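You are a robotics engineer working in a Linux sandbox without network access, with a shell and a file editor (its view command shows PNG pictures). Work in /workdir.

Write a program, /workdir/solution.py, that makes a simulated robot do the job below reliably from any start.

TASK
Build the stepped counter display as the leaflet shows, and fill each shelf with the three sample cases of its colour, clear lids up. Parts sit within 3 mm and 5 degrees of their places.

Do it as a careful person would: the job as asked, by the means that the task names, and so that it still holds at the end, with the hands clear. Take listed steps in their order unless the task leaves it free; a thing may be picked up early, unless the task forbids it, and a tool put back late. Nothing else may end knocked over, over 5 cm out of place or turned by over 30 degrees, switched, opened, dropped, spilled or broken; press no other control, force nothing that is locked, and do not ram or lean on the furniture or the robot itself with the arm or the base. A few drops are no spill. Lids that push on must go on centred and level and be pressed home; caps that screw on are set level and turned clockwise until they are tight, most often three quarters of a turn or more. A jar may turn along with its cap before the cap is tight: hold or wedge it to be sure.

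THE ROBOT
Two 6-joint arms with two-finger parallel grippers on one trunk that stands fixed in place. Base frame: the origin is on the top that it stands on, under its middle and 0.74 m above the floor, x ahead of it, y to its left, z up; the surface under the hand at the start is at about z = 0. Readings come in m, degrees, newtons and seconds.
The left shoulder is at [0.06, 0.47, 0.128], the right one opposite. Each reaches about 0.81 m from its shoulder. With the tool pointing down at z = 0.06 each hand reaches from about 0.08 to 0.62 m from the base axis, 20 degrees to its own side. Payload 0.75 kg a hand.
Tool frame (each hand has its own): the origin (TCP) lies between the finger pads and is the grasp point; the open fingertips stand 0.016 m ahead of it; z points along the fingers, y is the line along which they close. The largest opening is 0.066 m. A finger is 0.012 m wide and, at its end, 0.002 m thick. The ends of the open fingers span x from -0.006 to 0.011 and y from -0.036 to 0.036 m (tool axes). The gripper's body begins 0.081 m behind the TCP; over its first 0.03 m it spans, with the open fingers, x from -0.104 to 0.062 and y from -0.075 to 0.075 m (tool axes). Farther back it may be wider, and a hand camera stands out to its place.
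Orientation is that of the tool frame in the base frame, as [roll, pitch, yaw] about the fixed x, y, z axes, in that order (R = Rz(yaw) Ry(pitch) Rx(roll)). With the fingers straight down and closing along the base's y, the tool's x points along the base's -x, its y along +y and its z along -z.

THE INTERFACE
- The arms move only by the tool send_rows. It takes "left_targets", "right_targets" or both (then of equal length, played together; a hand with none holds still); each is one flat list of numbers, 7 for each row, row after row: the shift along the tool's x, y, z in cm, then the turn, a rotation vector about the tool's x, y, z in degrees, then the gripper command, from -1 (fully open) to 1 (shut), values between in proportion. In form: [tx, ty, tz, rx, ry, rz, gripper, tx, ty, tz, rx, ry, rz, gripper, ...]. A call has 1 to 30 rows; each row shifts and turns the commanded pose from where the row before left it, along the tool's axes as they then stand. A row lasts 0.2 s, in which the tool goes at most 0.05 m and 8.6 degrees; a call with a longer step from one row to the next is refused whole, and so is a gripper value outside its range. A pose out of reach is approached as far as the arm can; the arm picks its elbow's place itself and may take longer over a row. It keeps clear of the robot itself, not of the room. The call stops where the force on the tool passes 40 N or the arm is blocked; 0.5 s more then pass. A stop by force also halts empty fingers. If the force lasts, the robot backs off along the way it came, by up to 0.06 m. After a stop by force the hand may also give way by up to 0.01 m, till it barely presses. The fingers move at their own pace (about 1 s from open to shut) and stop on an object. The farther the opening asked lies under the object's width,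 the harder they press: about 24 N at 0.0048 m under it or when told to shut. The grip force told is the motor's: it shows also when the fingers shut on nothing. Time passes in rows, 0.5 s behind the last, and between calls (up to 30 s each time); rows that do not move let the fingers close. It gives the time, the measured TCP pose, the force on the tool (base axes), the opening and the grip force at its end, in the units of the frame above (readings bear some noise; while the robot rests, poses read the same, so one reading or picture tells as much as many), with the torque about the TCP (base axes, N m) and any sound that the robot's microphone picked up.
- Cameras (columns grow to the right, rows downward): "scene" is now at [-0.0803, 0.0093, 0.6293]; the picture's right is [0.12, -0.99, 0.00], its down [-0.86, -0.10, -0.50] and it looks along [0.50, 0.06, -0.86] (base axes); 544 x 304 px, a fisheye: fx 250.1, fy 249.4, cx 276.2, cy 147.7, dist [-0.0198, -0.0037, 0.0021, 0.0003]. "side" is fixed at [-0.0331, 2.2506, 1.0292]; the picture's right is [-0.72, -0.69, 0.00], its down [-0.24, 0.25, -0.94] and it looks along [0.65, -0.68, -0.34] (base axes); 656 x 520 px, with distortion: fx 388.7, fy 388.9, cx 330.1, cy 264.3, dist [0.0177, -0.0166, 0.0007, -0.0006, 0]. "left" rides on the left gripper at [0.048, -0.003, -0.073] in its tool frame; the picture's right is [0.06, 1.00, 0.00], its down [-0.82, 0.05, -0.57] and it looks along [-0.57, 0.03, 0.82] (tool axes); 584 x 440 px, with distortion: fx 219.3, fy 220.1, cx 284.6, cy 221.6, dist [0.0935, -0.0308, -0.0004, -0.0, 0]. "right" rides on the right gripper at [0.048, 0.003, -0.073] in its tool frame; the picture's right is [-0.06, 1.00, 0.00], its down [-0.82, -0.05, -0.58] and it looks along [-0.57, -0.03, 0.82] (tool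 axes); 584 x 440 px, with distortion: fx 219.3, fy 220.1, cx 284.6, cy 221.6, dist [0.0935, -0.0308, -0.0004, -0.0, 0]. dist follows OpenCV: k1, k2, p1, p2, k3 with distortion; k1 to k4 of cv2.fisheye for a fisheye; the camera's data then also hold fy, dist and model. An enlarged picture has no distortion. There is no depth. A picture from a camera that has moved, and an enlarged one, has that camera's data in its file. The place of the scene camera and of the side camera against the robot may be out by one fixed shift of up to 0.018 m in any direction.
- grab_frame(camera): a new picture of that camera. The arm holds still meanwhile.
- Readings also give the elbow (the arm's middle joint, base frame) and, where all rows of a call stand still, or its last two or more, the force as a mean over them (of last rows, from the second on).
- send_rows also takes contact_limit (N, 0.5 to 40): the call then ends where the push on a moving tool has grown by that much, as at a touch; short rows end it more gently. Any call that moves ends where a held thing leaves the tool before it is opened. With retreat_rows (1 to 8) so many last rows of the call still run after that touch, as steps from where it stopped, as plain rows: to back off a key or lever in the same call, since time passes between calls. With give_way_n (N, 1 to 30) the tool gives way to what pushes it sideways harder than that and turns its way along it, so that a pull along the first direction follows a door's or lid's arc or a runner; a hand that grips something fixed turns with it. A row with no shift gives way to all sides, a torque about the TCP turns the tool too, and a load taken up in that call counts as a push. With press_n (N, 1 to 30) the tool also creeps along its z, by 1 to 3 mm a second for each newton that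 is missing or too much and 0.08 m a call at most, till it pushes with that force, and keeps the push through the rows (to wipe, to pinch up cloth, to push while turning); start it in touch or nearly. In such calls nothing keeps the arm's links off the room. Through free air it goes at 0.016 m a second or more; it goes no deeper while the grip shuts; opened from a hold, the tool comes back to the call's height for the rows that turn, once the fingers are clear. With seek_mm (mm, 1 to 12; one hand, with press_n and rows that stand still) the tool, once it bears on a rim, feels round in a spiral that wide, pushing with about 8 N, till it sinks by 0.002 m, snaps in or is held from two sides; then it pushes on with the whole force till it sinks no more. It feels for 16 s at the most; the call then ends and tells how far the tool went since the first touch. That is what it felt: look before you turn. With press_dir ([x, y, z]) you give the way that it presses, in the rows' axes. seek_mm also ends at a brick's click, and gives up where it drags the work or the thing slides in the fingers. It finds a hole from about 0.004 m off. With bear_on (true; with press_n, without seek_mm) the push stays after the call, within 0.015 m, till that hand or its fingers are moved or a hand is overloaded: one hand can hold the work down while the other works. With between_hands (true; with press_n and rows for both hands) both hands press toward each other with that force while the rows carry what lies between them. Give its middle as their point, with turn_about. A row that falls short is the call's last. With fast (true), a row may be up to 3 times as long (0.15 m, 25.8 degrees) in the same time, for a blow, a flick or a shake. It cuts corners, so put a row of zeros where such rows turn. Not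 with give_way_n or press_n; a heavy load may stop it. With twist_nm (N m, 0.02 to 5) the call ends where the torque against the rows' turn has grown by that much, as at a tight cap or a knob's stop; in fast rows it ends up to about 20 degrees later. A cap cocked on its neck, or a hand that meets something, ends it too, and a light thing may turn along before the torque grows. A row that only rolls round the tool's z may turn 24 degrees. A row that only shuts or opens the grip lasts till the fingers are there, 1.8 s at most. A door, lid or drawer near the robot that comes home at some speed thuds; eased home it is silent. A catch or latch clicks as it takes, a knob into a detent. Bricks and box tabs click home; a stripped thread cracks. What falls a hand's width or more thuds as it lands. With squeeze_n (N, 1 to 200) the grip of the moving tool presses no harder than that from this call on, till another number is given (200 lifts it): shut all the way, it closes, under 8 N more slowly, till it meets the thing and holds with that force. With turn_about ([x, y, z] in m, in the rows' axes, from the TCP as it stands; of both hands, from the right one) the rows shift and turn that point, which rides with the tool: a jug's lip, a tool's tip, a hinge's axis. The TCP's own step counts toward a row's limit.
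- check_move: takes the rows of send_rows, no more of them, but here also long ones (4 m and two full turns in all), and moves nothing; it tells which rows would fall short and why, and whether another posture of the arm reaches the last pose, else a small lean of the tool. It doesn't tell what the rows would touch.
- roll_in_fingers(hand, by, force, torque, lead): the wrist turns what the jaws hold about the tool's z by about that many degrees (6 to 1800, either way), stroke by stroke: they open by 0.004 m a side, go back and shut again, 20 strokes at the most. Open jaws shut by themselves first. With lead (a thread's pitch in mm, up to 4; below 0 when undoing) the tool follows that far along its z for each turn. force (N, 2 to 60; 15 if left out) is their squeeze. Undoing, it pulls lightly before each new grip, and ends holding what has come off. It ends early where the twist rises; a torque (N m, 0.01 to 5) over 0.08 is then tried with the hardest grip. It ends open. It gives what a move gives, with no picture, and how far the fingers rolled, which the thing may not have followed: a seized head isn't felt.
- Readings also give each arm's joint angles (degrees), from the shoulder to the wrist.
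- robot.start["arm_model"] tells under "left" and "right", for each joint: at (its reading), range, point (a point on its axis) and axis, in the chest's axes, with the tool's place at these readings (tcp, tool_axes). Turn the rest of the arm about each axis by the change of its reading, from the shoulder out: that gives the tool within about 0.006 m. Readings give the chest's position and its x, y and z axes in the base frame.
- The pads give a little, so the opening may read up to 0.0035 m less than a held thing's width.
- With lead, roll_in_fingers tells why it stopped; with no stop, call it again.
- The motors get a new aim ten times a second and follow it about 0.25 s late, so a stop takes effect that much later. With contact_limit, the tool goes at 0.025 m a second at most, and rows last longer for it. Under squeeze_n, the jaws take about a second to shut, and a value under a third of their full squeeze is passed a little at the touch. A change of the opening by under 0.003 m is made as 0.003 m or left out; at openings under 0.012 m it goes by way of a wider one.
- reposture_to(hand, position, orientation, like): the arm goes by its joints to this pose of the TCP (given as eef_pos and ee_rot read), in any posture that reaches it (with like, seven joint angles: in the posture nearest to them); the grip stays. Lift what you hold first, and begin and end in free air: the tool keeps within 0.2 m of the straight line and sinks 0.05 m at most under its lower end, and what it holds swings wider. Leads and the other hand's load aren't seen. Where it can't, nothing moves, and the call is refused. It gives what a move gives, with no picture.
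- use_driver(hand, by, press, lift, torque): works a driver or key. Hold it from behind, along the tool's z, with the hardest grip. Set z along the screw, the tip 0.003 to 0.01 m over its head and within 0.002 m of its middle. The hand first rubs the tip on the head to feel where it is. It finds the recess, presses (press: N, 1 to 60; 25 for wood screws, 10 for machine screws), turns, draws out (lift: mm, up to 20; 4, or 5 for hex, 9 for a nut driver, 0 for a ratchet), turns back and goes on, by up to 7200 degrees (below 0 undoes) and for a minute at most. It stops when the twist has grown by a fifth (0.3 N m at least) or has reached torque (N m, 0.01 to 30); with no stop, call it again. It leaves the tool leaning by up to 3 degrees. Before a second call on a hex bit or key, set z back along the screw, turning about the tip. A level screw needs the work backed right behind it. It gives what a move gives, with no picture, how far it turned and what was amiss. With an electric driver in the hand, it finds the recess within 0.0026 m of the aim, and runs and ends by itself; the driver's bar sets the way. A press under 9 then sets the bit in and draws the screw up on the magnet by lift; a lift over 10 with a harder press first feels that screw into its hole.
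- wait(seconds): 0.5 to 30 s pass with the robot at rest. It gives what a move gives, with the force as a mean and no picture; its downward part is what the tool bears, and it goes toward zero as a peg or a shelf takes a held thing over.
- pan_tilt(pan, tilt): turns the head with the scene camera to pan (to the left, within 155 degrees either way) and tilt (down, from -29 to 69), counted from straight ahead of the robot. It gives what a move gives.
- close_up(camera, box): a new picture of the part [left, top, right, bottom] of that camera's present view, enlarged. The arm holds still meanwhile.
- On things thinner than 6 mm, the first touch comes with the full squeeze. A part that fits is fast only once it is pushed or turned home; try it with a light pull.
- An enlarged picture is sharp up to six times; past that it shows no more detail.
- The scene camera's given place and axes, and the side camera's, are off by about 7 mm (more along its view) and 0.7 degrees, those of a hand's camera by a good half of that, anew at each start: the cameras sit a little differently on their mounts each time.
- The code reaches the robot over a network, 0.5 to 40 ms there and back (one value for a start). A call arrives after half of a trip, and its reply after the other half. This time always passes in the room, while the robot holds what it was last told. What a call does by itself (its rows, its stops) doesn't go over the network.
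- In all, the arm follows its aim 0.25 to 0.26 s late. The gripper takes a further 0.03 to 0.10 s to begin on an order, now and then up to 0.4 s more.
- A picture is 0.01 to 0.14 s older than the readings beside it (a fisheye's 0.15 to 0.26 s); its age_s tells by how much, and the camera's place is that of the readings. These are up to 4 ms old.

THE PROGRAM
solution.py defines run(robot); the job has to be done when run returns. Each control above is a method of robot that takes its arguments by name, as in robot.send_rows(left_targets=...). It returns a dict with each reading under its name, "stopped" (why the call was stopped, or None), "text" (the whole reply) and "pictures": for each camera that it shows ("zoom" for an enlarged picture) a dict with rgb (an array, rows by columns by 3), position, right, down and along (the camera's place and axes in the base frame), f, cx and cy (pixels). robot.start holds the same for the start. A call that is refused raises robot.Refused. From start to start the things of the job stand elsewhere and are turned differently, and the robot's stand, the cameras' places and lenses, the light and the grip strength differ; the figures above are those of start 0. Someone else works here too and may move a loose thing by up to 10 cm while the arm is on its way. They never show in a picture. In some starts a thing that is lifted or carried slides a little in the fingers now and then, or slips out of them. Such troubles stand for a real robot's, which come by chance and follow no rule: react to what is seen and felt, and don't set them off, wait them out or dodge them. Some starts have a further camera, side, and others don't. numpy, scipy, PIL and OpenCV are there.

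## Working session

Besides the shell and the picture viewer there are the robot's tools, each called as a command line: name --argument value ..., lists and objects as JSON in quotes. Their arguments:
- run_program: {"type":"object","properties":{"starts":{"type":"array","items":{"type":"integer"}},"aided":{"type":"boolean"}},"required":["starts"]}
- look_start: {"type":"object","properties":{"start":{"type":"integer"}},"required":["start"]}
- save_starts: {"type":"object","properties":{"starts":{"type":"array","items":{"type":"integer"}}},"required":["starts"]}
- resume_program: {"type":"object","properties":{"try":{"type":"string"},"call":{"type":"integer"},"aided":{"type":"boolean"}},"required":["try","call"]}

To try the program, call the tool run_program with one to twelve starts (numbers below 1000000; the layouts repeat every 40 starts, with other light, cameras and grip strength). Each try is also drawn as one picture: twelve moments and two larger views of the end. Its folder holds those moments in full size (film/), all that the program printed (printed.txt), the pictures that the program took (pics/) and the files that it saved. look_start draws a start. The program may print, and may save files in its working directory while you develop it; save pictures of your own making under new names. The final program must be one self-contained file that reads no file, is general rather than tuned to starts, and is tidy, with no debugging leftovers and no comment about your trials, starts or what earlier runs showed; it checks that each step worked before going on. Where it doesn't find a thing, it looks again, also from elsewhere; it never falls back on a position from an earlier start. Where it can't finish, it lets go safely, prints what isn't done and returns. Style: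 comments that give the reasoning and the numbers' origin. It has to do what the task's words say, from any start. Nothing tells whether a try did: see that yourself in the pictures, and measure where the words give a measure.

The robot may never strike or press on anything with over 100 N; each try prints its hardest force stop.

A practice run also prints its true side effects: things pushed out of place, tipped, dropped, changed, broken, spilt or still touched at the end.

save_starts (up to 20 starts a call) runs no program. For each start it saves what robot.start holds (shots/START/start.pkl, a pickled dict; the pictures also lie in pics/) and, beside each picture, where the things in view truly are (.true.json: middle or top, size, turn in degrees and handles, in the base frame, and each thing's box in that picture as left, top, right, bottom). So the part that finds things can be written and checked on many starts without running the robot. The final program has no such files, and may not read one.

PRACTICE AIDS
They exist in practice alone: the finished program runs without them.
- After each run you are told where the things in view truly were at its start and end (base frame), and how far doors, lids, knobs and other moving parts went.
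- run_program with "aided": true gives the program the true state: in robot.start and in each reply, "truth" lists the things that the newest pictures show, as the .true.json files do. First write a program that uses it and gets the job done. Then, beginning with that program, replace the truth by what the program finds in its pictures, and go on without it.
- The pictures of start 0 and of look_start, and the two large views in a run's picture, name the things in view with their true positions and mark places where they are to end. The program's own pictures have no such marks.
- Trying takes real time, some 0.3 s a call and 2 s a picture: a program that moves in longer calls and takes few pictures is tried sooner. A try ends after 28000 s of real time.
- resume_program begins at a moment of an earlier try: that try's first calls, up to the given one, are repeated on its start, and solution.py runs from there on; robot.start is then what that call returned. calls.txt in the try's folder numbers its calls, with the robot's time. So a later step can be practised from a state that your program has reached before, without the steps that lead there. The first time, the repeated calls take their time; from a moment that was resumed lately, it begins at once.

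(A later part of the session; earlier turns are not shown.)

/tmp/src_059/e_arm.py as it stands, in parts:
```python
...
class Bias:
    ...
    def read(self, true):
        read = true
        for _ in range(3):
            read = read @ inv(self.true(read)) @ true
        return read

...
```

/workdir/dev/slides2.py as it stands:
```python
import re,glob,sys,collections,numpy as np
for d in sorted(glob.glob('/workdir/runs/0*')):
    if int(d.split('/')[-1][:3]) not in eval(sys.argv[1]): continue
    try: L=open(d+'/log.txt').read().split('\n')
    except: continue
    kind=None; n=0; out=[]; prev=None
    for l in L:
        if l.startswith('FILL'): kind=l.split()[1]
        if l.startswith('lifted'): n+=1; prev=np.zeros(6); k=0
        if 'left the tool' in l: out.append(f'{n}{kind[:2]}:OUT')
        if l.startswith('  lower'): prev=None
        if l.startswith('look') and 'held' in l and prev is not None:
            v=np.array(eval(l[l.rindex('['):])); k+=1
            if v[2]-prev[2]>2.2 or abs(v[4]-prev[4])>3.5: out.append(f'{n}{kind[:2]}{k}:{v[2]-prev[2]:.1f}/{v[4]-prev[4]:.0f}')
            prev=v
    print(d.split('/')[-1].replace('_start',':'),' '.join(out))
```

View /workdir/dev/v/t.png

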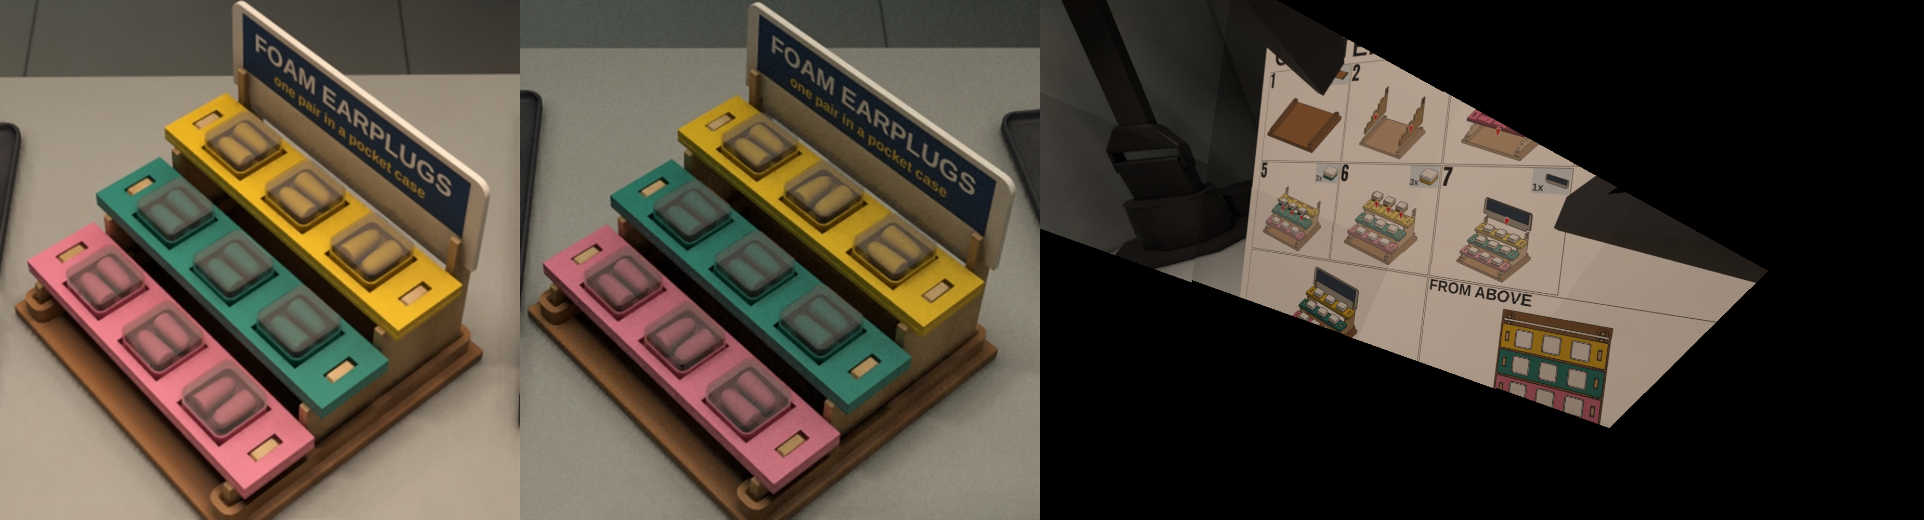

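run_program --starts '[20,21,22,23,24,25,26,27,28,29]'

```text
start 20: the program ran to its end; ended at 954 s after 753 calls; force stops 0; side effects: none; picture: runs/060_start20/film.png
truly, at the start (base frame, m): display plinth middle [0.568, -0.064, 0.011], turned -88.0 degrees; stepped cheek middle [0.53, 0.144, 0.055], turned 89.0 degrees; stepped cheek middle [0.531, 0.192, 0.055], turned 89.0 degrees; display shelf middle [0.54, -0.331, 0.009], turned 85.0 degrees; sample case middle [0.533, 0.302, 0.013], turned 82.0 degrees; sample case middle [0.607, 0.24, 0.013], turned 82.0 degrees; sample case middle [0.459, 0.363, 0.013], turned 82.0 degrees; display shelf middle [0.466, -0.325, 0.009], turned 85.0 degrees; sample case middle [0.609, 0.36, 0.013], turned 92.0 degrees; sample case middle [0.457, 0.243, 0.013], turned 92.0 degrees; sample case middle [0.532, 0.242, 0.013], turned 97.0 degrees; display shelf middle [0.613, -0.337, 0.009], turned 85.0 degrees; sample case middle [0.458, 0.303, 0.013], turned 97.0 degrees; sample case middle [0.518, 0.354, 0.013], turned 86.0 degrees; sample case middle [0.593, 0.31, 0.013], turned 7.0 degrees; header sign middle [0.404, -0.32, 0.042], turned 85.0 degrees
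truly, at the end (base frame, m): display plinth middle [0.452, -0.034, 0.011], turned 42.0 degrees; stepped cheek middle [0.387, -0.093, 0.06], turned -138.0 degrees; stepped cheek middle [0.517, 0.026, 0.06], turned -138.0 degrees; display shelf middle [0.618, -0.005, 0.005], turned -78.0 degrees; sample case middle [0.533, 0.302, 0.013], turned 82.0 degrees; sample case middle [0.607, 0.24, 0.013], turned 82.0 degrees; sample case middle [0.459, 0.363, 0.013], turned 82.0 degrees; display shelf middle [0.466, -0.325, 0.009], turned 85.0 degrees; sample case middle [0.609, 0.36, 0.013], turned 92.0 degrees; sample case middle [0.457, 0.243, 0.013], turned 92.0 degrees; sample case middle [0.532, 0.242, 0.013], turned 97.0 degrees; display shelf middle [0.614, -0.337, 0.009], turned 85.0 degrees; sample case middle [0.458, 0.303, 0.013], turned 97.0 degrees; sample case middle [0.518, 0.354, 0.013], turned 86.0 degrees; sample case middle [0.593, 0.31, 0.013], turned 7.0 degrees; header sign middle [0.404, -0.32, 0.042], turned 85.0 degrees
Trying again: the plinth is not where it was
Trying again: the right arm stopped: stopped in row 24 (right hand): the held thing left the tool; the commanded pose is now the measured one
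Trying again: the left arm stopped: stopped in row 7 (left hand): the held thing left the tool; the commanded pose is now the measured one
Trying again: the shelf is not where it was
Trying again: no hand can bring the pink shelf to its place
Trying again: no hand can bring the pink shelf to its place
Trying again: no hand can bring the pink shelf to its place
Trying again: no hand can bring the pink shelf to its place
Trying again: no hand can bring the pink shelf to its place
Trying again: no hand can bring the pink shelf to its place
Trying again: no hand can bring the pink shelf to its place
Giving up: no hand can bring the pink shelf to its place
Not in place: pink shelf, teal shelf, yellow shelf, pink case, pink case, pink case, teal case, teal case, teal case, yellow case, yellow case, yellow case, blue header

start 21: the program ran to its end; ended at 1361 s after 1285 calls; force stops 0; side effects: none; picture: runs/060_start21/film.png
truly, at the start (base frame, m): display plinth middle [0.57, -0.081, 0.011], turned -21.0 degrees; stepped cheek middle [0.53, 0.137, 0.055], turned 90.0 degrees; stepped cheek middle [0.53, 0.185, 0.055], turned 90.0 degrees; display shelf middle [0.542, -0.376, 0.009], turned 85.0 degrees; sample case middle [0.513, 0.298, 0.013], turned -5.0 degrees; sample case middle [0.605, 0.235, 0.013], turned 83.0 degrees; sample case middle [0.366, 0.356, 0.009], turned 159.0 degrees; display shelf middle [0.468, -0.369, 0.009], turned 85.0 degrees; sample case middle [0.447, 0.239, 0.013], turned 108.0 degrees; sample case middle [0.366, 0.288, 0.009], turned 33.0 degrees; sample case middle [0.53, 0.235, 0.013], turned 98.0 degrees; display shelf middle [0.615, -0.383, 0.009], turned 85.0 degrees; sample case middle [0.455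, 0.295, 0.013], turned 98.0 degrees; sample case middle [0.53, 0.355, 0.013], turned 88.0 degrees; sample case middle [0.605, 0.295, 0.013], turned 88.0 degrees; header sign middle [0.406, -0.363, 0.042], turned 85.0 degrees
truly, at the end (base frame, m): display plinth middle [0.438, -0.042, 0.011], turned -150.0 degrees; stepped cheek middle [0.514, 0.002, 0.06], turned -150.0 degrees; stepped cheek middle [0.362, -0.087, 0.06], turned -150.0 degrees; display shelf middle [0.408, 0.009, 0.038], turned -150.0 degrees; sample case middle [0.362, -0.018, 0.046], turned 30.0 degrees; sample case middle [0.409, 0.01, 0.046], turned 30.0 degrees; sample case middle [0.455, 0.036, 0.046], turned 120.0 degrees; display shelf middle [0.434, -0.036, 0.06], turned -150.0 degrees; sample case middle [0.481, -0.009, 0.068], turned 120.0 degrees; sample case middle [0.435, -0.036, 0.068], turned -59.0 degrees; sample case middle [0.389, -0.063, 0.068], turned 120.0 degrees; display shelf middle [0.461, -0.081, 0.082], turned -150.0 degrees; sample case middle [0.415, -0.108, 0.09], turned 120.0 degrees; sample case middle [0.508, -0.054, 0.09], turned -60.0 degrees; sample case middle [0.461, -0.081, 0.09], turned 121.0 degrees; header sign middle [0.477, -0.109, 0.119], turned -150.0 degrees
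Trying again: the case does not go in
The display is built and filled.

start 22: the program ran to its end; ended at 1055 s after 985 calls; force stops 0; side effects: none; picture: runs/060_start22/film.png
truly, at the start (base frame, m): display plinth middle [0.508, -0.047, 0.011], turned 86.0 degrees; stepped cheek middle [0.534, 0.141, 0.055], turned 90.0 degrees; stepped cheek middle [0.534, 0.189, 0.055], turned 90.0 degrees; display shelf middle [0.541, -0.338, 0.009], turned 86.0 degrees; sample case middle [0.534, 0.299, 0.013], turned 83.0 degrees; sample case middle [0.609, 0.239, 0.013], turned 83.0 degrees; sample case middle [0.459, 0.359, 0.013], turned 83.0 degrees; display shelf middle [0.468, -0.333, 0.009], turned 86.0 degrees; sample case middle [0.609, 0.359, 0.013], turned 93.0 degrees; sample case middle [0.439, 0.238, 0.013], turned -163.0 degrees; sample case middle [0.361, 0.296, 0.009], turned 123.0 degrees; display shelf middle [0.615, -0.343, 0.009], turned 86.0 degrees; sample case middle [0.442, 0.303, 0.013], turned 3.0 degrees; sample case middle [0.534, 0.359, 0.013], turned 88.0 degrees; sample case middle [0.609, 0.299, 0.013], turned 88.0 degrees; header sign middle [0.406, -0.329, 0.042], turned 86.0 degrees
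truly, at the end (base frame, m): display plinth middle [0.444, -0.022, 0.011], turned -161.0 degrees; stepped cheek middle [0.528, 0.006, 0.06], turned -161.0 degrees; stepped cheek middle [0.361, -0.051, 0.06], turned -161.0 degrees; display shelf middle [0.426, 0.034, 0.038], turned -161.0 degrees; sample case middle [0.375, 0.016, 0.046], turned 109.0 degrees; sample case middle [0.426, 0.034, 0.046], turned 18.0 degrees; sample case middle [0.477, 0.051, 0.046], turned 109.0 degrees; display shelf middle [0.442, -0.016, 0.06], turned 19.0 degrees; sample case middle [0.391, -0.033, 0.068], turned 108.0 degrees; sample case middle [0.493, 0.002, 0.068], turned -72.0 degrees; sample case middle [0.442, -0.016, 0.068], turned -161.0 degrees; display shelf middle [0.459, -0.064, 0.082], turned 19.0 degrees; sample case middle [0.509, -0.047, 0.09], turned 19.0 degrees; sample case middle [0.408, -0.082, 0.09], turned 109.0 degrees; sample case middle [0.459, -0.065, 0.09], turned 108.0 degrees; header sign middle [0.471, -0.095, 0.119], turned 19.0 degrees
The display is built and filled.

start 23: the program ran to its end; ended at 1136 s after 1028 calls; force stops 0; side effects: none; picture: runs/060_start23/film.png
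truly, at the start (base frame, m): display plinth middle [0.519, -0.029, 0.011], turned -11.0 degrees; stepped cheek middle [0.53, 0.137, 0.055], turned 90.0 degrees; stepped cheek middle [0.53, 0.185, 0.055], turned 90.0 degrees; display shelf middle [0.575, -0.29, 0.009], turned 89.0 degrees; sample case middle [0.365, 0.325, 0.009], turned -170.0 degrees; sample case middle [0.572, 0.23, 0.013], turned -100.0 degrees; sample case middle [0.44, 0.352, 0.013], turned 13.0 degrees; display shelf middle [0.501, -0.289, 0.009], turned 89.0 degrees; sample case middle [0.605, 0.355, 0.013], turned 93.0 degrees; sample case middle [0.547, 0.289, 0.013], turned 141.0 degrees; sample case middle [0.514, 0.226, 0.013], turned -47.0 degrees; display shelf middle [0.649, -0.291, 0.009], turned 89.0 degrees; sample case middle [0.431, 0.23, 0.013], turned -174.0 degrees; sample case middle [0.53, 0.355, 0.013], turned 88.0 degrees; sample case middle [0.605, 0.295, 0.013], turned 88.0 degrees; header sign middle [0.439, -0.288, 0.042], turned 89.0 degrees
truly, at the end (base frame, m): display plinth middle [0.43, -0.04, 0.011], turned -150.0 degrees; stepped cheek middle [0.355, -0.085, 0.06], turned -149.0 degrees; stepped cheek middle [0.506, 0.005, 0.06], turned -149.0 degrees; display shelf middle [0.399, 0.012, 0.038], turned 31.0 degrees; sample case middle [0.445, 0.04, 0.046], turned 120.0 degrees; sample case middle [0.4, 0.012, 0.046], turned -150.0 degrees; sample case middle [0.353, -0.016, 0.046], turned 31.0 degrees; display shelf middle [0.426, -0.034, 0.06], turned 31.0 degrees; sample case middle [0.38, -0.062, 0.068], turned 121.0 degrees; sample case middle [0.473, -0.007, 0.068], turned -149.0 degrees; sample case middle [0.426, -0.034, 0.068], turned 30.0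 degrees; display shelf middle [0.452, -0.077, 0.082], turned 31.0 degrees; sample case middle [0.499, -0.049, 0.09], turned -150.0 degrees; sample case middle [0.405, -0.105, 0.09], turned 121.0 degrees; sample case middle [0.452, -0.077, 0.09], turned 120.0 degrees; header sign middle [0.47, -0.106, 0.119], turned -149.0 degrees
Trying again: the shelf is not where it was
Trying again: the case is not where it was
The display is built and filled.

start 24: the program ran to its end; ended at 1121 s after 1066 calls; force stops 0; side effects: none; picture: runs/060_start24/film.png
truly, at the start (base frame, m): display plinth middle [0.532, 0.02, 0.011], turned 102.0 degrees; stepped cheek middle [0.546, 0.203, 0.055], turned 93.0 degrees; stepped cheek middle [0.543, 0.251, 0.055], turned 93.0 degrees; display shelf middle [0.554, -0.306, 0.009], turned 81.0 degrees; sample case middle [0.536, 0.361, 0.013], turned 86.0 degrees; sample case middle [0.615, 0.305, 0.013], turned 86.0 degrees; sample case middle [0.42, 0.423, 0.013], turned -30.0 degrees; display shelf middle [0.481, -0.295, 0.009], turned 81.0 degrees; sample case middle [0.608, 0.425, 0.013], turned 96.0 degrees; sample case middle [0.465, 0.296, 0.013], turned 96.0 degrees; sample case middle [0.54, 0.301, 0.013], turned 101.0 degrees; display shelf middle [0.627, -0.317, 0.009], turned 81.0 degrees; sample case middle [0.461, 0.356, 0.013], turned 101.0 degrees; sample case middle [0.491, 0.413, 0.013], turned -68.0 degrees; sample case middle [0.611, 0.365, 0.013], turned 91.0 degrees; header sign middle [0.42, -0.286, 0.042], turned 81.0 degrees
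truly, at the end (base frame, m): display plinth middle [0.442, 0.006, 0.011], turned -151.0 degrees; stepped cheek middle [0.366, -0.037, 0.06], turned -151.0 degrees; stepped cheek middle [0.52, 0.049, 0.06], turned -151.0 degrees; display shelf middle [0.415, 0.058, 0.038], turned -151.0 degrees; sample case middle [0.462, 0.084, 0.046], turned 119.0 degrees; sample case middle [0.415, 0.058, 0.046], turned 29.0 degrees; sample case middle [0.368, 0.032, 0.046], turned -61.0 degrees; display shelf middle [0.44, 0.013, 0.06], turned -151.0 degrees; sample case middle [0.487, 0.039, 0.068], turned 119.0 degrees; sample case middle [0.393, -0.014, 0.068], turned 119.0 degrees; sample case middle [0.44, 0.014, 0.068], turned 119.0 degrees; display shelf middle [0.465, -0.033, 0.082], turned 29.0 degrees; sample case middle [0.513, -0.007, 0.09], turned 119.0 degrees; sample case middle [0.419, -0.059, 0.09], turned -61.0 degrees; sample case middle [0.466, -0.033, 0.09], turned 119.0 degrees; header sign middle [0.481, -0.061, 0.119], turned -151.0 degrees
The display is built and filled.

start 25: the program ran to its end; ended at 1308 s after 1266 calls; force stops 0; side effects: none; picture: runs/060_start25/film.png
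truly, at the start (base frame, m): display plinth middle [0.581, -0.058, 0.011], turned -88.0 degrees; stepped cheek middle [0.53, 0.137, 0.055], turned 90.0 degrees; stepped cheek middle [0.53, 0.185, 0.055], turned 90.0 degrees; display shelf middle [0.569, -0.322, 0.009], turned 88.0 degrees; sample case middle [0.53, 0.295, 0.013], turned 83.0 degrees; sample case middle [0.61, 0.228, 0.013], turned -71.0 degrees; sample case middle [0.363, 0.326, 0.009], turned 148.0 degrees; display shelf middle [0.495, -0.319, 0.009], turned 88.0 degrees; sample case middle [0.605, 0.355, 0.013], turned 93.0 degrees; sample case middle [0.448, 0.376, 0.013], turned -58.0 degrees; sample case middle [0.53, 0.235, 0.013], turned 98.0 degrees; display shelf middle [0.643, -0.324, 0.009], turned 88.0 degrees; sample case middle [0.455, 0.295, 0.013], turned 98.0 degrees; sample case middle [0.53, 0.355, 0.013], turned 88.0 degrees; sample case middle [0.605, 0.295, 0.013], turned 88.0 degrees; header sign middle [0.433, -0.318, 0.042], turned 88.0 degrees
truly, at the end (base frame, m): display plinth middle [0.434, -0.048, 0.011], turned 40.0 degrees; stepped cheek middle [0.501, 0.009, 0.06], turned -140.0 degrees; stepped cheek middle [0.367, -0.105, 0.06], turned -140.0 degrees; display shelf middle [0.395, -0.003, 0.038], turned 40.0 degrees; sample case middle [0.354, -0.038, 0.046], turned 131.0 degrees; sample case middle [0.395, -0.004, 0.046], turned -139.0 degrees; sample case middle [0.436, 0.031, 0.046], turned 131.0 degrees; display shelf middle [0.429, -0.042, 0.06], turned 40.0 degrees; sample case middle [0.387, -0.078, 0.068], turned 131.0 degrees; sample case middle [0.47, -0.008, 0.068], turned -50.0 degrees; sample case middle [0.43, -0.043, 0.068], turned 130.0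 degrees; display shelf middle [0.462, -0.081, 0.082], turned -140.0 degrees; sample case middle [0.504, -0.047, 0.09], turned 41.0 degrees; sample case middle [0.422, -0.116, 0.09], turned 130.0 degrees; sample case middle [0.461, -0.081, 0.09], turned 40.0 degrees; header sign middle [0.485, -0.106, 0.119], turned -140.0 degrees
Trying again: the shelf is not where it was
Trying again: something lies under the case
The display is built and filled.

start 26: the program ran to its end; ended at 1002 s after 933 calls; force stops 0; side effects: none; picture: runs/060_start26/film.png
truly, at the start (base frame, m): display plinth middle [0.492, -0.046, 0.011], turned 101.0 degrees; stepped cheek middle [0.48, 0.137, 0.055], turned 90.0 degrees; stepped cheek middle [0.48, 0.185, 0.055], turned 90.0 degrees; display shelf middle [0.491, -0.366, 0.009], turned 76.0 degrees; sample case middle [0.48, 0.295, 0.013], turned 83.0 degrees; sample case middle [0.555, 0.235, 0.013], turned 83.0 degrees; sample case middle [0.405, 0.355, 0.013], turned 83.0 degrees; display shelf middle [0.419, -0.348, 0.009], turned 76.0 degrees; sample case middle [0.555, 0.355, 0.013], turned 93.0 degrees; sample case middle [0.363, 0.243, 0.013], turned 9.0 degrees; sample case middle [0.48, 0.235, 0.013], turned 98.0 degrees; display shelf middle [0.563, -0.384, 0.009], turned 76.0 degrees; sample case middle [0.313, 0.377, 0.009], turned -102.0 degrees; sample case middle [0.458, 0.36, 0.013], turned 7.0 degrees; sample case middle [0.555, 0.295, 0.013], turned 88.0 degrees; header sign middle [0.359, -0.333, 0.042], turned 76.0 degrees
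truly, at the end (base frame, m): display plinth middle [0.427, -0.042, 0.011], turned -150.0 degrees; stepped cheek middle [0.503, 0.002, 0.06], turned -150.0 degrees; stepped cheek middle [0.351, -0.086, 0.06], turned -150.0 degrees; display shelf middle [0.398, 0.01, 0.038], turned 30.0 degrees; sample case middle [0.445, 0.036, 0.046], turned 120.0 degrees; sample case middle [0.398, 0.01, 0.046], turned 120.0 degrees; sample case middle [0.352, -0.017, 0.046], turned 30.0 degrees; display shelf middle [0.424, -0.036, 0.06], turned -150.0 degrees; sample case middle [0.471, -0.009, 0.068], turned 120.0 degrees; sample case middle [0.377, -0.063, 0.068], turned -60.0 degrees; sample case middle [0.424, -0.036, 0.068], turned -150.0 degrees; display shelf middle [0.449, -0.081, 0.082], turned 30.0 degrees; sample case middle [0.45, -0.081, 0.09], turned 120.0 degrees; sample case middle [0.402, -0.108, 0.09], turned 30.0 degrees; sample case middle [0.497, -0.054, 0.09], turned 120.0 degrees; header sign middle [0.466, -0.109, 0.119], turned -150.0 degrees
The display is built and filled.

start 27: the program ran to its end; ended at 1123 s after 1041 calls; force stops 0; side effects: none; picture: runs/060_start27/film.png
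truly, at the start (base frame, m): display plinth middle [0.568, -0.084, 0.011], turned -80.0 degrees; stepped cheek middle [0.53, 0.137, 0.055], turned 90.0 degrees; stepped cheek middle [0.53, 0.185, 0.055], turned 90.0 degrees; display shelf middle [0.546, -0.368, 0.009], turned 95.0 degrees; sample case middle [0.362, 0.261, 0.009], turned -111.0 degrees; sample case middle [0.605, 0.235, 0.013], turned 83.0 degrees; sample case middle [0.455, 0.355, 0.013], turned 83.0 degrees; display shelf middle [0.472, -0.375, 0.009], turned 95.0 degrees; sample case middle [0.605, 0.355, 0.013], turned 93.0 degrees; sample case middle [0.551, 0.298, 0.013], turned -110.0 degrees; sample case middle [0.447, 0.236, 0.013], turned 3.0 degrees; display shelf middle [0.62, -0.362, 0.009], turned 95.0 degrees; sample case middle [0.5, 0.24, 0.013], turned -84.0 degrees; sample case middle [0.53, 0.355, 0.013], turned 88.0 degrees; sample case middle [0.605, 0.295, 0.013], turned 88.0 degrees; header sign middle [0.411, -0.38, 0.042], turned 95.0 degrees
truly, at the end (base frame, m): display plinth middle [0.464, -0.041, 0.011], turned 39.0 degrees; stepped cheek middle [0.533, 0.015, 0.06], turned -141.0 degrees; stepped cheek middle [0.395, -0.096, 0.06], turned -141.0 degrees; display shelf middle [0.427, 0.006, 0.038], turned 39.0 degrees; sample case middle [0.427, 0.006, 0.046], turned -141.0 degrees; sample case middle [0.385, -0.028, 0.046], turned 39.0 degrees; sample case middle [0.468, 0.04, 0.046], turned 129.0 degrees; display shelf middle [0.459, -0.035, 0.06], turned 39.0 degrees; sample case middle [0.501, -0.001, 0.068], turned 129.0 degrees; sample case middle [0.417, -0.069, 0.068], turned 129.0 degrees; sample case middle [0.459, -0.035, 0.068], turned 129.0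 degrees; display shelf middle [0.492, -0.075, 0.082], turned 39.0 degrees; sample case middle [0.492, -0.075, 0.09], turned -51.0 degrees; sample case middle [0.533, -0.042, 0.09], turned 129.0 degrees; sample case middle [0.45, -0.109, 0.09], turned 128.0 degrees; header sign middle [0.512, -0.101, 0.119], turned 39.0 degrees
The display is built and filled.

start 28: the program ran to its end; ended at 1198 s after 1126 calls; force stops 0; side effects: none; picture: runs/060_start28/film.png
truly, at the start (base frame, m): display plinth middle [0.5, -0.049, 0.011], turned 91.0 degrees; stepped cheek middle [0.53, 0.137, 0.055], turned 90.0 degrees; stepped cheek middle [0.53, 0.185, 0.055], turned 90.0 degrees; display shelf middle [0.561, -0.323, 0.009], turned 79.0 degrees; sample case middle [0.516, 0.293, 0.013], turned -178.0 degrees; sample case middle [0.605, 0.235, 0.013], turned 83.0 degrees; sample case middle [0.36, 0.332, 0.009], turned 145.0 degrees; display shelf middle [0.488, -0.309, 0.009], turned 79.0 degrees; sample case middle [0.605, 0.355, 0.013], turned 93.0 degrees; sample case middle [0.455, 0.235, 0.013], turned 93.0 degrees; sample case middle [0.545, 0.222, 0.013], turned 178.0 degrees; display shelf middle [0.633, -0.337, 0.009], turned 79.0 degrees; sample case middle [0.455, 0.295, 0.013], turned 98.0 degrees; sample case middle [0.503, 0.38, 0.013], turned 147.0 degrees; sample case middle [0.605, 0.295, 0.013], turned 88.0 degrees; header sign middle [0.427, -0.297, 0.042], turned 79.0 degrees
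truly, at the end (base frame, m): display plinth middle [0.446, -0.043, 0.011], turned -151.0 degrees; stepped cheek middle [0.37, -0.086, 0.06], turned -151.0 degrees; stepped cheek middle [0.523, 0.0, 0.06], turned -151.0 degrees; display shelf middle [0.418, 0.009, 0.038], turned -151.0 degrees; sample case middle [0.465, 0.035, 0.046], turned -151.0 degrees; sample case middle [0.418, 0.009, 0.046], turned 29.0 degrees; sample case middle [0.371, -0.018, 0.046], turned 29.0 degrees; display shelf middle [0.443, -0.036, 0.06], turned -151.0 degrees; sample case middle [0.49, -0.01, 0.068], turned 120.0 degrees; sample case middle [0.397, -0.063, 0.068], turned 119.0 degrees; sample case middle [0.444, -0.037, 0.068], turned -151.0 degrees; display shelf middle [0.469, -0.082, 0.082], turned 29.0 degrees; sample case middle [0.516, -0.055, 0.09], turned 120.0 degrees; sample case middle [0.422, -0.108, 0.09], turned 29.0 degrees; sample case middle [0.468, -0.082, 0.09], turned 120.0 degrees; header sign middle [0.485, -0.11, 0.119], turned -150.0 degrees
The display is built and filled.

start 29: the program ran to its end; ended at 1103 s after 1056 calls; force stops 0; side effects: none; picture: runs/060_start29/film.png
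truly, at the start (base frame, m): display plinth middle [0.474, -0.035, 0.011], turned 93.0 degrees; stepped cheek middle [0.484, 0.133, 0.055], turned 93.0 degrees; stepped cheek middle [0.481, 0.181, 0.055], turned 93.0 degrees; display shelf middle [0.514, -0.295, 0.009], turned 87.0 degrees; sample case middle [0.475, 0.291, 0.013], turned 86.0 degrees; sample case middle [0.32, 0.228, 0.009], turned 96.0 degrees; sample case middle [0.354, 0.358, 0.013], turned 16.0 degrees; display shelf middle [0.441, -0.291, 0.009], turned 87.0 degrees; sample case middle [0.546, 0.355, 0.013], turned 96.0 degrees; sample case middle [0.556, 0.245, 0.013], turned -1.0 degrees; sample case middle [0.466, 0.227, 0.013], turned 56.0 degrees; display shelf middle [0.588, -0.3, 0.009], turned 87.0 degrees; sample case middle [0.4, 0.287, 0.013], turned 101.0 degrees; sample case middle [0.483, 0.374, 0.013], turned -77.0 degrees; sample case middle [0.55, 0.295, 0.013], turned 91.0 degrees; header sign middle [0.379, -0.287, 0.042], turned 87.0 degrees
truly, at the end (base frame, m): display plinth middle [0.432, -0.029, 0.011], turned -159.0 degrees; stepped cheek middle [0.514, 0.002, 0.06], turned -159.0 degrees; stepped cheek middle [0.35, -0.062, 0.06], turned -159.0 degrees; display shelf middle [0.41, 0.026, 0.038], turned -159.0 degrees; sample case middle [0.36, 0.007, 0.046], turned 111.0 degrees; sample case middle [0.46, 0.046, 0.046], turned -158.0 degrees; sample case middle [0.41, 0.026, 0.046], turned -69.0 degrees; display shelf middle [0.429, -0.022, 0.06], turned 22.0 degrees; sample case middle [0.38, -0.042, 0.068], turned 112.0 degrees; sample case middle [0.479, -0.002, 0.068], turned 21.0 degrees; sample case middle [0.43, -0.022, 0.068], turned 112.0 degrees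; display shelf middle [0.448, -0.071, 0.082], turned 21.0 degrees; sample case middle [0.499, -0.052, 0.09], turned 112.0 degrees; sample case middle [0.399, -0.091, 0.09], turned -68.0 degrees; sample case middle [0.449, -0.071, 0.09], turned 111.0 degrees; header sign middle [0.461, -0.101, 0.119], turned -159.0 degrees
The display is built and filled.
```

View /workdir/runs/060_start20/film.png

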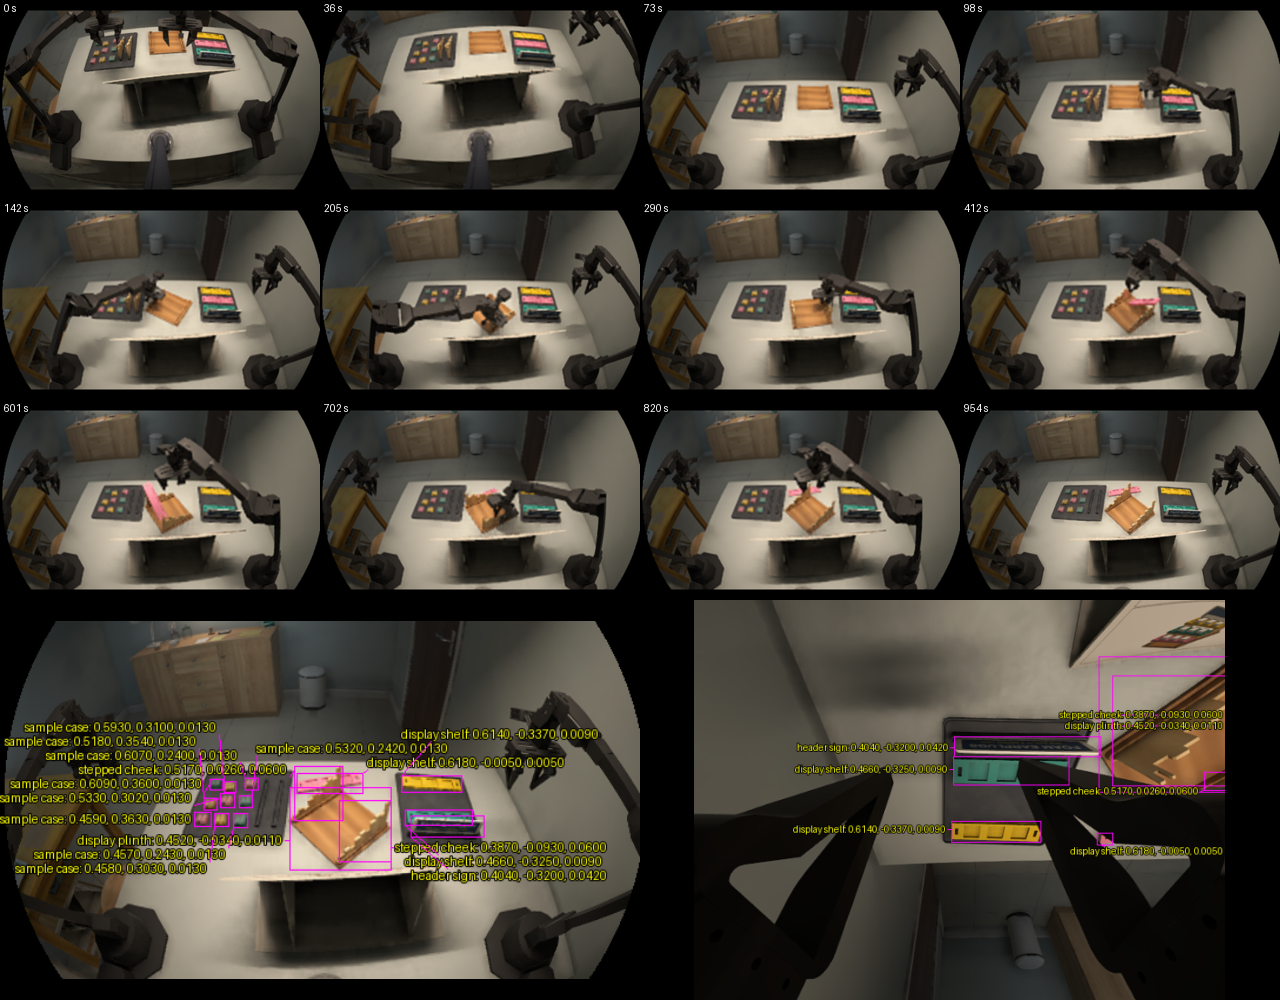

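```bash
cd /workdir; cat dev/harness.py; grep -n -v "send_rows$\|wait$\|close_up$" runs/060_start20/calls.txt | head -30
```

```text
# development wrapper: counts calls, saves state, looks (for offline replay) and overlays
import sys,pickle,os,traceback; sys.path.insert(0,'/workdir/src'); sys.path.insert(0,'/workdir/dev')
import c_vision
from dv import *
class Proxy:
    def __init__(s,robot,n=0): s.__dict__.update(robot=robot,n=n,start=robot.start,Refused=robot.Refused,last=robot.start,tape=None)
    def __getattr__(s,name):
        if name.startswith('__'): raise AttributeError(name)
        def f(**k):
            s.n+=1; s.last=r=getattr(s.robot,name)(**k)
            if s.tape is not None: s.tape.append(pack(r))
            return r
        return f
    def __reduce__(s): return (int,())
def pack(r):
    r={k:v for k,v in r.items() if k!='text'}
    if r.get('pictures'): r['pictures']={c:{**m,'rgb':cv2.imencode('.png',m['rgb'])[1]} for c,m in r['pictures'].items()}
    return r
def dumps(s,*extra):
    views,s.views=s.views,[]
    for o in (s,*s.arms):
        if o.lens is not None: o.lens={**o.lens,'rgb':np.zeros(o.lens['rgb'].shape[:2]+(0,))}
    b=pickle.dumps((s,*extra)); s.views=views; return b
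def save(s,tag):
    open(f'state_{tag}.pkl','wb').write(dumps(s,s.robot.n)); log('STATE',tag,'call',s.robot.n)
def rdir(run):
    run=str(run); n,_,st=run.partition(':'); return glob.glob(f'/workdir/runs/{int(n):03d}_start{st or "*"}')[0]
def load_state(robot,run,tag):
    s,n=pickle.load(open(f'{rdir(run)}/state_{tag}.pkl','rb')); s.robot=Proxy(robot,n); renew(s)
    for a in s.arms: a.robot=s.robot
    return s
class Tape:
    def __init__(s,t): s.t=list(t)
    def __getattr__(s,name):
        def f(**k):
            r=dict(s.t.pop(0))
            if r.get('pictures'): r['pictures']={c:{**m,'rgb':cv2.imdecode(m['rgb'],1)} for c,m in r['pictures'].items()}
            return r
        return f
def load_look(run,k):
    b,tape=pickle.load(open(f'{rdir(run)}/look{k:03d}.pkl','rb')); s,a,kw=pickle.loads(b); s.robot=Tape(tape); return renew(s),a,kw
K=[0]
def picture(fit,label=''):
    ims=[draw(v,fit.pieces,label,1.4) for v,_ in fit.sights]
    H=max(i.shape[0] for i in ims); return np.hstack([np.pad(i,((0,H-i.shape[0]),(0,0),(0,0))) for i in ims])
def watch(cls):
    look=cls.look
    def wrapped(self,*a,**k):
        K[0]+=1; self.last_fit=None; b=dumps(self,a,k); self.robot.tape=[]; log('   ov',K[0],'after call',self.robot.n)
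        try: return look(self,*a,**k)
        finally:
            pickle.dump((b,self.robot.tape),open(f'look{K[0]:03d}.pkl','wb')); self.robot.tape=None
            if self.last_fit: cv2.imwrite(f'ov{K[0]:03d}.jpg',picture(self.last_fit,f'{K[0]} {a[1].name}')); self.last_fit=None
    cls.look=wrapped
    def checkpoint(self): self.count=getattr(self,'count',0)+1; save(self,str(self.count))
    cls.checkpoint=checkpoint
def guarded(f):
    def run(robot):
        try: f(robot)
        except Exception: print(traceback.format_exc()[-900:])
    return run
def renew(s):
    import d_shapes as D
    new={n:getattr(D,n+'_shape')() for n in('plinth','cheek','shelf','case','header','easel')}; s.shapes.update(new)
    for t in s.things:
        if t.name in new: t.shape=new[t.name]
        if not hasattr(t,'seat'): t.seat=pose((0,np.sign(t.local[1,3])*.088,.008)) if t.name=='cheek' else None
        if t.seat is not None and t.name=='cheek': t.seat[2,3]=D.BOARD*MM
        if t.seat is not None and t.name=='shelf': t.seat[2,3]=(D.BOARD+D.STEPS[t.colour][1])*MM
    return s
_renew=renew
def renew(s):
    for k,v in dict(tried=[],fallen=None).items():
        if not hasattr(s,k): setattr(s,k,v)
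    return _renew(s)
def go_on(s,steps,trouble=None):
    """the build loop, for so many steps"""
    from e_arm import Trouble
    fewest=len(s.places())
    for _ in range(steps):
        s.checkpoint()
        try:
            if trouble: s.recover(trouble); trouble=None
            if not s.step(): break
        except Trouble as new: log('TROUBLE',new); print('T:',str(new)[:70]); trouble=new; s.troubles+=1
        if len(s.places())<fewest: s.troubles,s.tried,fewest=0,[],len(s.places())
    print('places left',len(s.places()))
1:1 0.9 s reposture_to
3:3 5.7 s reposture_to
37:37 53.0 s pan_tilt
39:39 54.0 s grab_frame
306:306 375.2 s reposture_to
402:402 544.3 s reposture_to
```

```bash
cd /workdir; python3 - <<'E'
import cv2,glob,numpy as np,json
fs=sorted(glob.glob('runs/060_start20/pics/*_zoom.png'),key=lambda s:int(s.split('/')[-1].split('_')[0]))
ns=[int(f.split('/')[-1].split('_')[0]) for f in fs]
print([n for n in ns if n>280])
calls=open('runs/060_start20/calls.txt').read().split('\n')
print([c.split()[0] for c in calls if 'close_up' in c and int(c.split()[0])>280])
E
```

```text
[295, 300, 305, 324, 328, 332, 351, 352, 353, 354, 355, 356, 357, 358, 359, 360, 363, 364, 365, 369, 370, 371, 374, 375, 376, 379, 380, 381, 382, 383, 384, 385, 386, 387, 388, 389, 390, 393, 397, 414, 418, 422, 437, 441, 442, 443, 453, 454, 455, 456, 457, 458, 459, 460, 461, 462, 465, 466, 467, 470, 471, 472, 476, 477, 478, 480, 484, 485, 486, 490, 491, 492, 496, 497, 498, 507, 508, 509, 513, 514, 515, 529, 530, 531, 537, 538, 539, 542, 543, 544, 545, 546, 547, 548, 549, 550, 551, 552, 556, 562, 578, 581, 586, 603, 606, 609, 617, 618, 619, 620, 621, 622, 623, 624, 625, 626, 629, 630, 631, 635, 636, 637, 640, 641, 642, 644, 650, 651, 652, 653, 654, 655, 656, 657, 658, 659, 660, 661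, 662, 663, 664, 665, 666, 667, 668, 669, 670, 671, 676, 677, 678, 679, 680, 681, 682, 683, 684, 685, 686, 687, 688, 689, 690, 691, 692, 693, 694, 695, 696, 697, 702, 703, 704, 705, 706, 707, 708, 709, 710, 711, 712, 713, 714, 715, 716, 717, 718, 719, 720, 721, 722, 723, 729, 730, 731, 732, 733, 734, 735, 736, 737, 738, 739, 740, 741, 742, 743, 744, 745, 746, 747, 748, 749, 750, 755, 756, 757, 758, 759, 760, 761, 762, 763, 764, 765, 766, 767, 768, 769, 770, 771, 772, 773, 774, 775, 776, 781, 782, 783, 784, 785, 786, 787, 788, 789, 790, 791, 792, 793, 794, 795, 796, 797, 798, 799, 800, 801, 802]
['288', '292', '296', '313', '314', '315', '316', '317', '318', '319', '320', '321', '322', '325', '326', '327', '330', '331', '332', '335', '336', '337', '339', '340', '341', '342', '343', '344', '345', '346', '347', '348', '349', '350', '353', '357', '373', '376', '380', '394', '398', '399', '400', '409', '410', '411', '412', '413', '414', '415', '416', '417', '418', '421', '422', '423', '426', '427', '428', '431', '432', '433', '435', '439', '440', '441', '444', '445', '446', '450', '451', '452', '461', '462', '463', '467', '468', '469', '483', '484', '485', '490', '491', '492', '495', '496', '497', '498', '499', '500', '501', '502', '503', '504', '505', '509', '514', '530', '533', '538', '554', '557', '560', '567', '568', '569', '570', '571', '572', '573', '574', '575', '576', '579', '580', '581', '584', '585', '586', '589', '590', '591', '593', '598', '599', '600', '601', '602', '603', '604', '605', '606', '607', '608', '609', '610', '611', '612', '613', '614', '615', '616', '617', '618', '619', '624', '625', '626', '627', '628', '629', '630', '631', '632', '633', '634', '635', '636', '637', '638', '639', '640', '641', '642', '643', '644', '645', '650', '651', '652', '653', '654',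 '655', '656', '657', '658', '659', '660', '661', '662', '663', '664', '665', '666', '667', '668', '669', '670', '671', '676', '677', '678', '679', '680', '681', '682', '683', '684', '685', '686', '687', '688', '689', '690', '691', '692', '693', '694', '695', '696', '697', '702', '703', '704', '705', '706', '707', '708', '709', '710', '711', '712', '713', '714', '715', '716', '717', '718', '719', '720', '721', '722', '723', '728', '729', '730', '731', '732', '733', '734', '735', '736', '737', '738', '739', '740', '741', '742', '743', '744', '745', '746', '747', '748', '749']
```

```bash
cd /workdir; cat > dev/sheet.py <<'E'
import cv2,sys,numpy as np,glob
d=glob.glob('/workdir/runs/%03d_start%s'%(int(sys.argv[1].split(':')[0]),sys.argv[1].split(':')[1]))[0]
ims=[]
for n in sys.argv[2:]:
    im=cv2.imread(glob.glob(f'{d}/pics/{int(n):03d}_*.png')[0]); s=min(400/im.shape[1],330/im.shape[0]); im=cv2.resize(im,None,fx=s,fy=s,interpolation=cv2.INTER_AREA)
    im=np.pad(im,((0,330-im.shape[0]),(0,400-im.shape[1]),(0,0))); cv2.putText(im,n,(4,18),0,0.6,(0,255,255),2); ims.append(im)
while len(ims)%4: ims.append(ims[0]*0)
cv2.imwrite('/workdir/dev/v/t.png',np.vstack([np.hstack(ims[i:i+4]) for i in range(0,len(ims),4)]))
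E
python3 dev/sheet.py 60:20 332 365 371 376 414 418 422 441 443 467 472 478 515 539 578 631
```

```text
(no output)
```

View /workdir/dev/v/t.png

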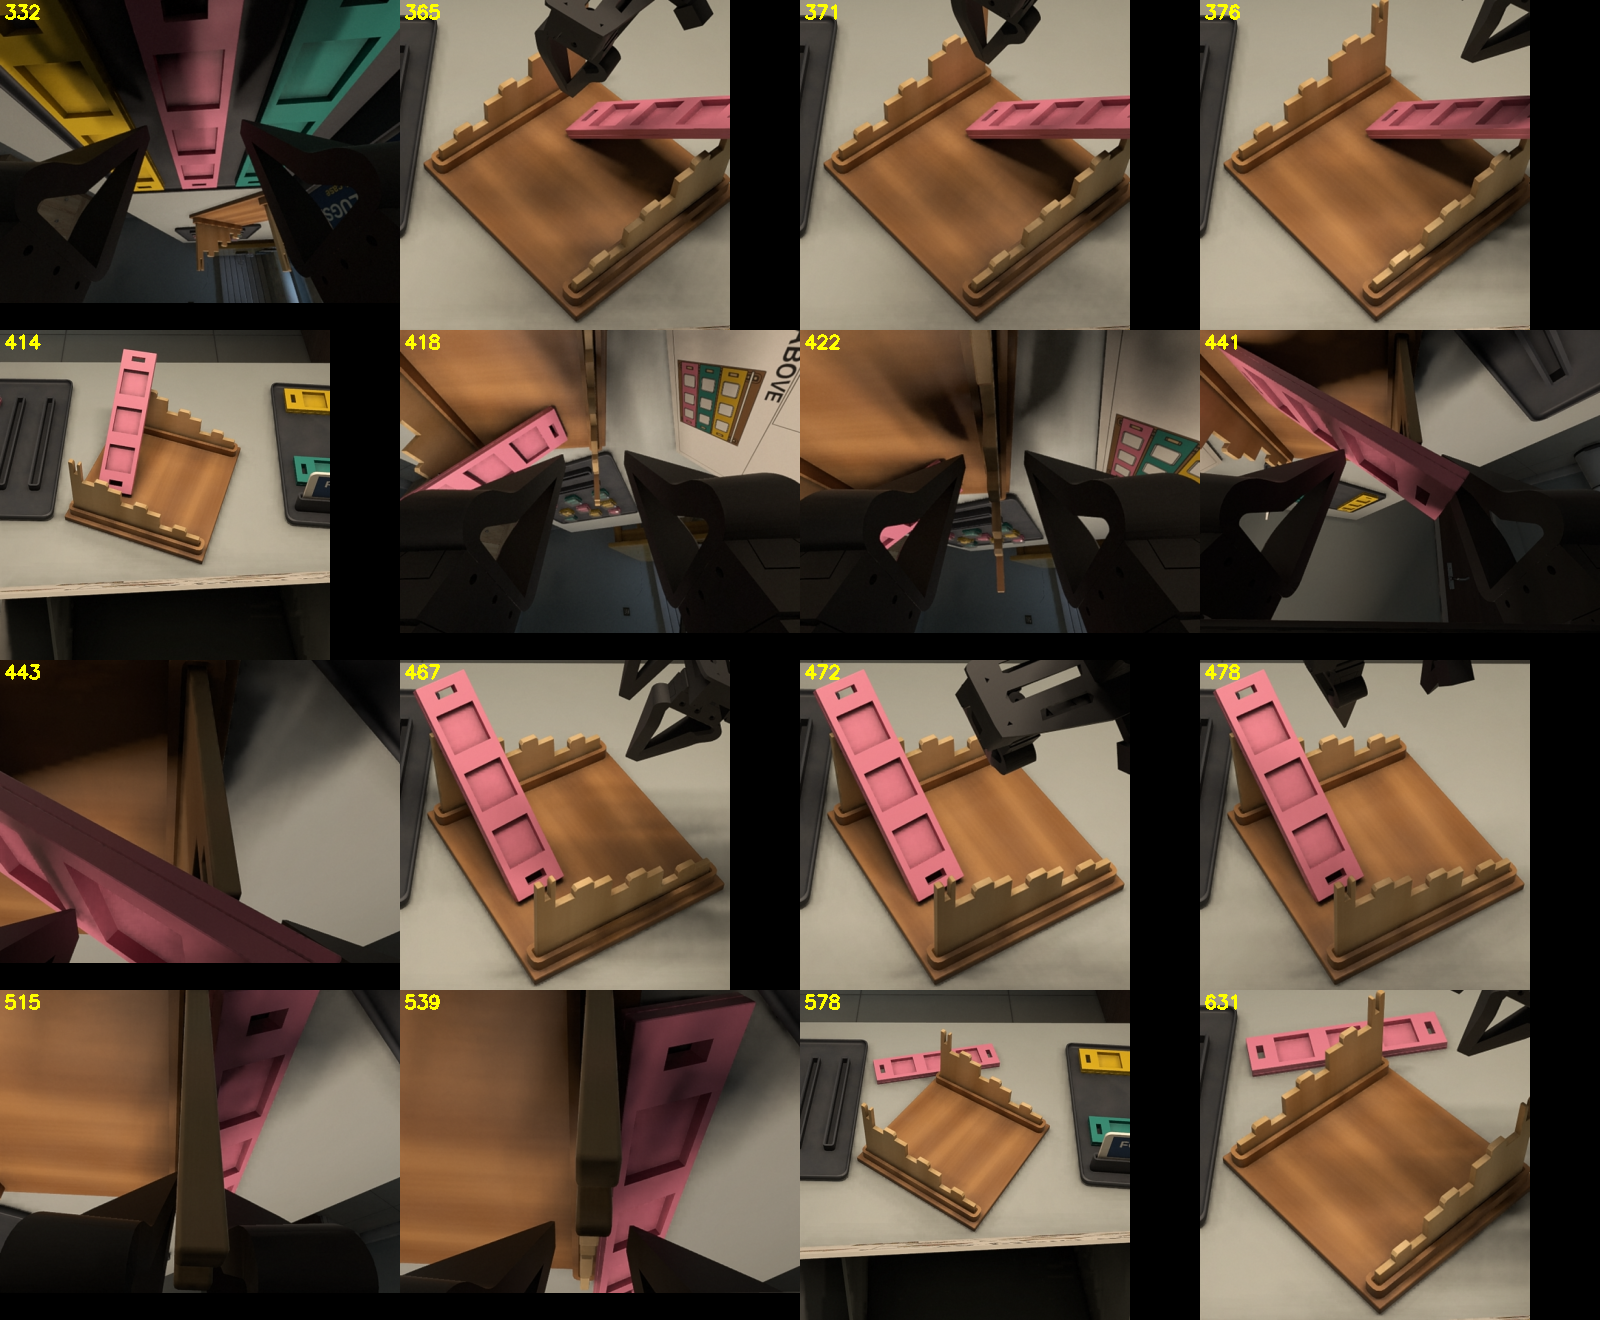

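```bash
cd /workdir/dev; python3 slides2.py "range(44,59)" 2>&1 | awk 'NF>1' | cut -c1-200; grep -l "left the tool" ../runs/0[3-6]*/printed.txt | sed 's#.*runs/##; s#/printed.txt##' | tr '\n' ' '
```

```text
044:11 13ca1:4.4/2 15he1:3.2/-1
044:12 15he1:2.8/-1
045:13 7sh1:1.2/5 8ca1:3.8/0 12ca1:4.8/0 17he1:5.5/4 18he3:2.5/-2
045:14 2ch2:4.9/-1 3sh1:1.3/5 4sh:OUT
045:15 2ch1:3.0/-1 15he2:-1.2/4
045:16 3sh:OUT 4sh1:-0.7/6 6sh1:1.1/4 10ca1:4.6/2 16ca1:4.4/4
045:4 10ca2:4.2/2 12ca1:3.3/3
045:6 2ch3:5.1/-5 16ca1:5.9/-17 16ca2:-0.3/7 16ca3:4.3/2 17ca2:9.3/-8 17ca3:-6.2/6 24ca1:-6.6/-12 24ca3:12.8/6 29ca1:-2.4/4 29ca2:2.9/-1
048:13 7ca2:2.4/0 9ca1:4.3/0 10ca1:5.1/2
048:14 3sh1:0.9/4 14ca1:4.7/6
048:17 15he1:6.5/-0
048:18 5sh1:1.3/5
048:19 15he1:3.4/-2
048:6 2ch1:3.6/5 3sh:OUT 6ca1:2.8/0 6ca:OUT 7ca1:4.1/1 7ca3:-5.1/4 7ca7:-4.6/6 8ca3:-3.0/4 9ca3:-3.0/4 10ca1:3.0/0 11ca2:3.4/1 12ca8:11.9/-17 15ca1:4.8/1
049:6 2ca1:4.6/1
055:44 1ch1:2.8/1 8ca1:39.1/-26 8ca:OUT 15he1:3.1/-1
055:45 5sh1:1.0/4 6ca1:4.5/0 14ca1:5.9/5
055:48 15he1:4.2/-1
055:49 15he1:7.1/2
055:50 8ca1:2.9/1
055:51 7ca:OUT 10ca1:3.2/0
055:52 15he1:5.0/-1
055:53 4sh1:1.0/4 6ca1:3.9/0
055:54 1ch1:3.1/1 5sh1:2.6/4 12ca1:3.5/3
055:56 15he1:3.1/0
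056:44 7ca1:4.1/2 15he1:5.7/-1 15he2:2.6/-1
056:51 5sh:OUT 14ca1:3.7/2
056:55 6ca1:4.1/1 8ca1:2.7/2 15he1:7.9/-2
056:57 15he1:4.4/-0
056:58 2ch1:3.8/4 4sh1:1.3/5 6ca1:4.1/1 16he1:6.9/-0
056:59 15he1:4.6/-1
056:6 5sh1:6.4/0 10ca1:5.2/3
056:80 1ch1:5.9/7 2ch2:3.0/3 4sh:OUT 10ca1:2.4/1
057:80 1ch1:6.4/7
058:80 10ca1:2.4/0 11ca:OUT 13ca1:3.2/2 13ca2:2.3/3
058:82 2ch1:4.9/1 3sh:OUT 13ca1:4.7/1 16ca1:5.1/6
058:83 11ca1:4.6/1 15he1:2.8/2
058:84 8ca1:-1.8/6 16he1:3.1/-0 16he2:2.9/-1
058:86 4sh1:3.5/0 15he2:5.2/2
058:93 4sh1:4.8/1
045_start14 045_start16 048_start6 055_start44 055_start51 056_start51 056_start80 058_start80 058_start82 059_start120 060_start20 
```

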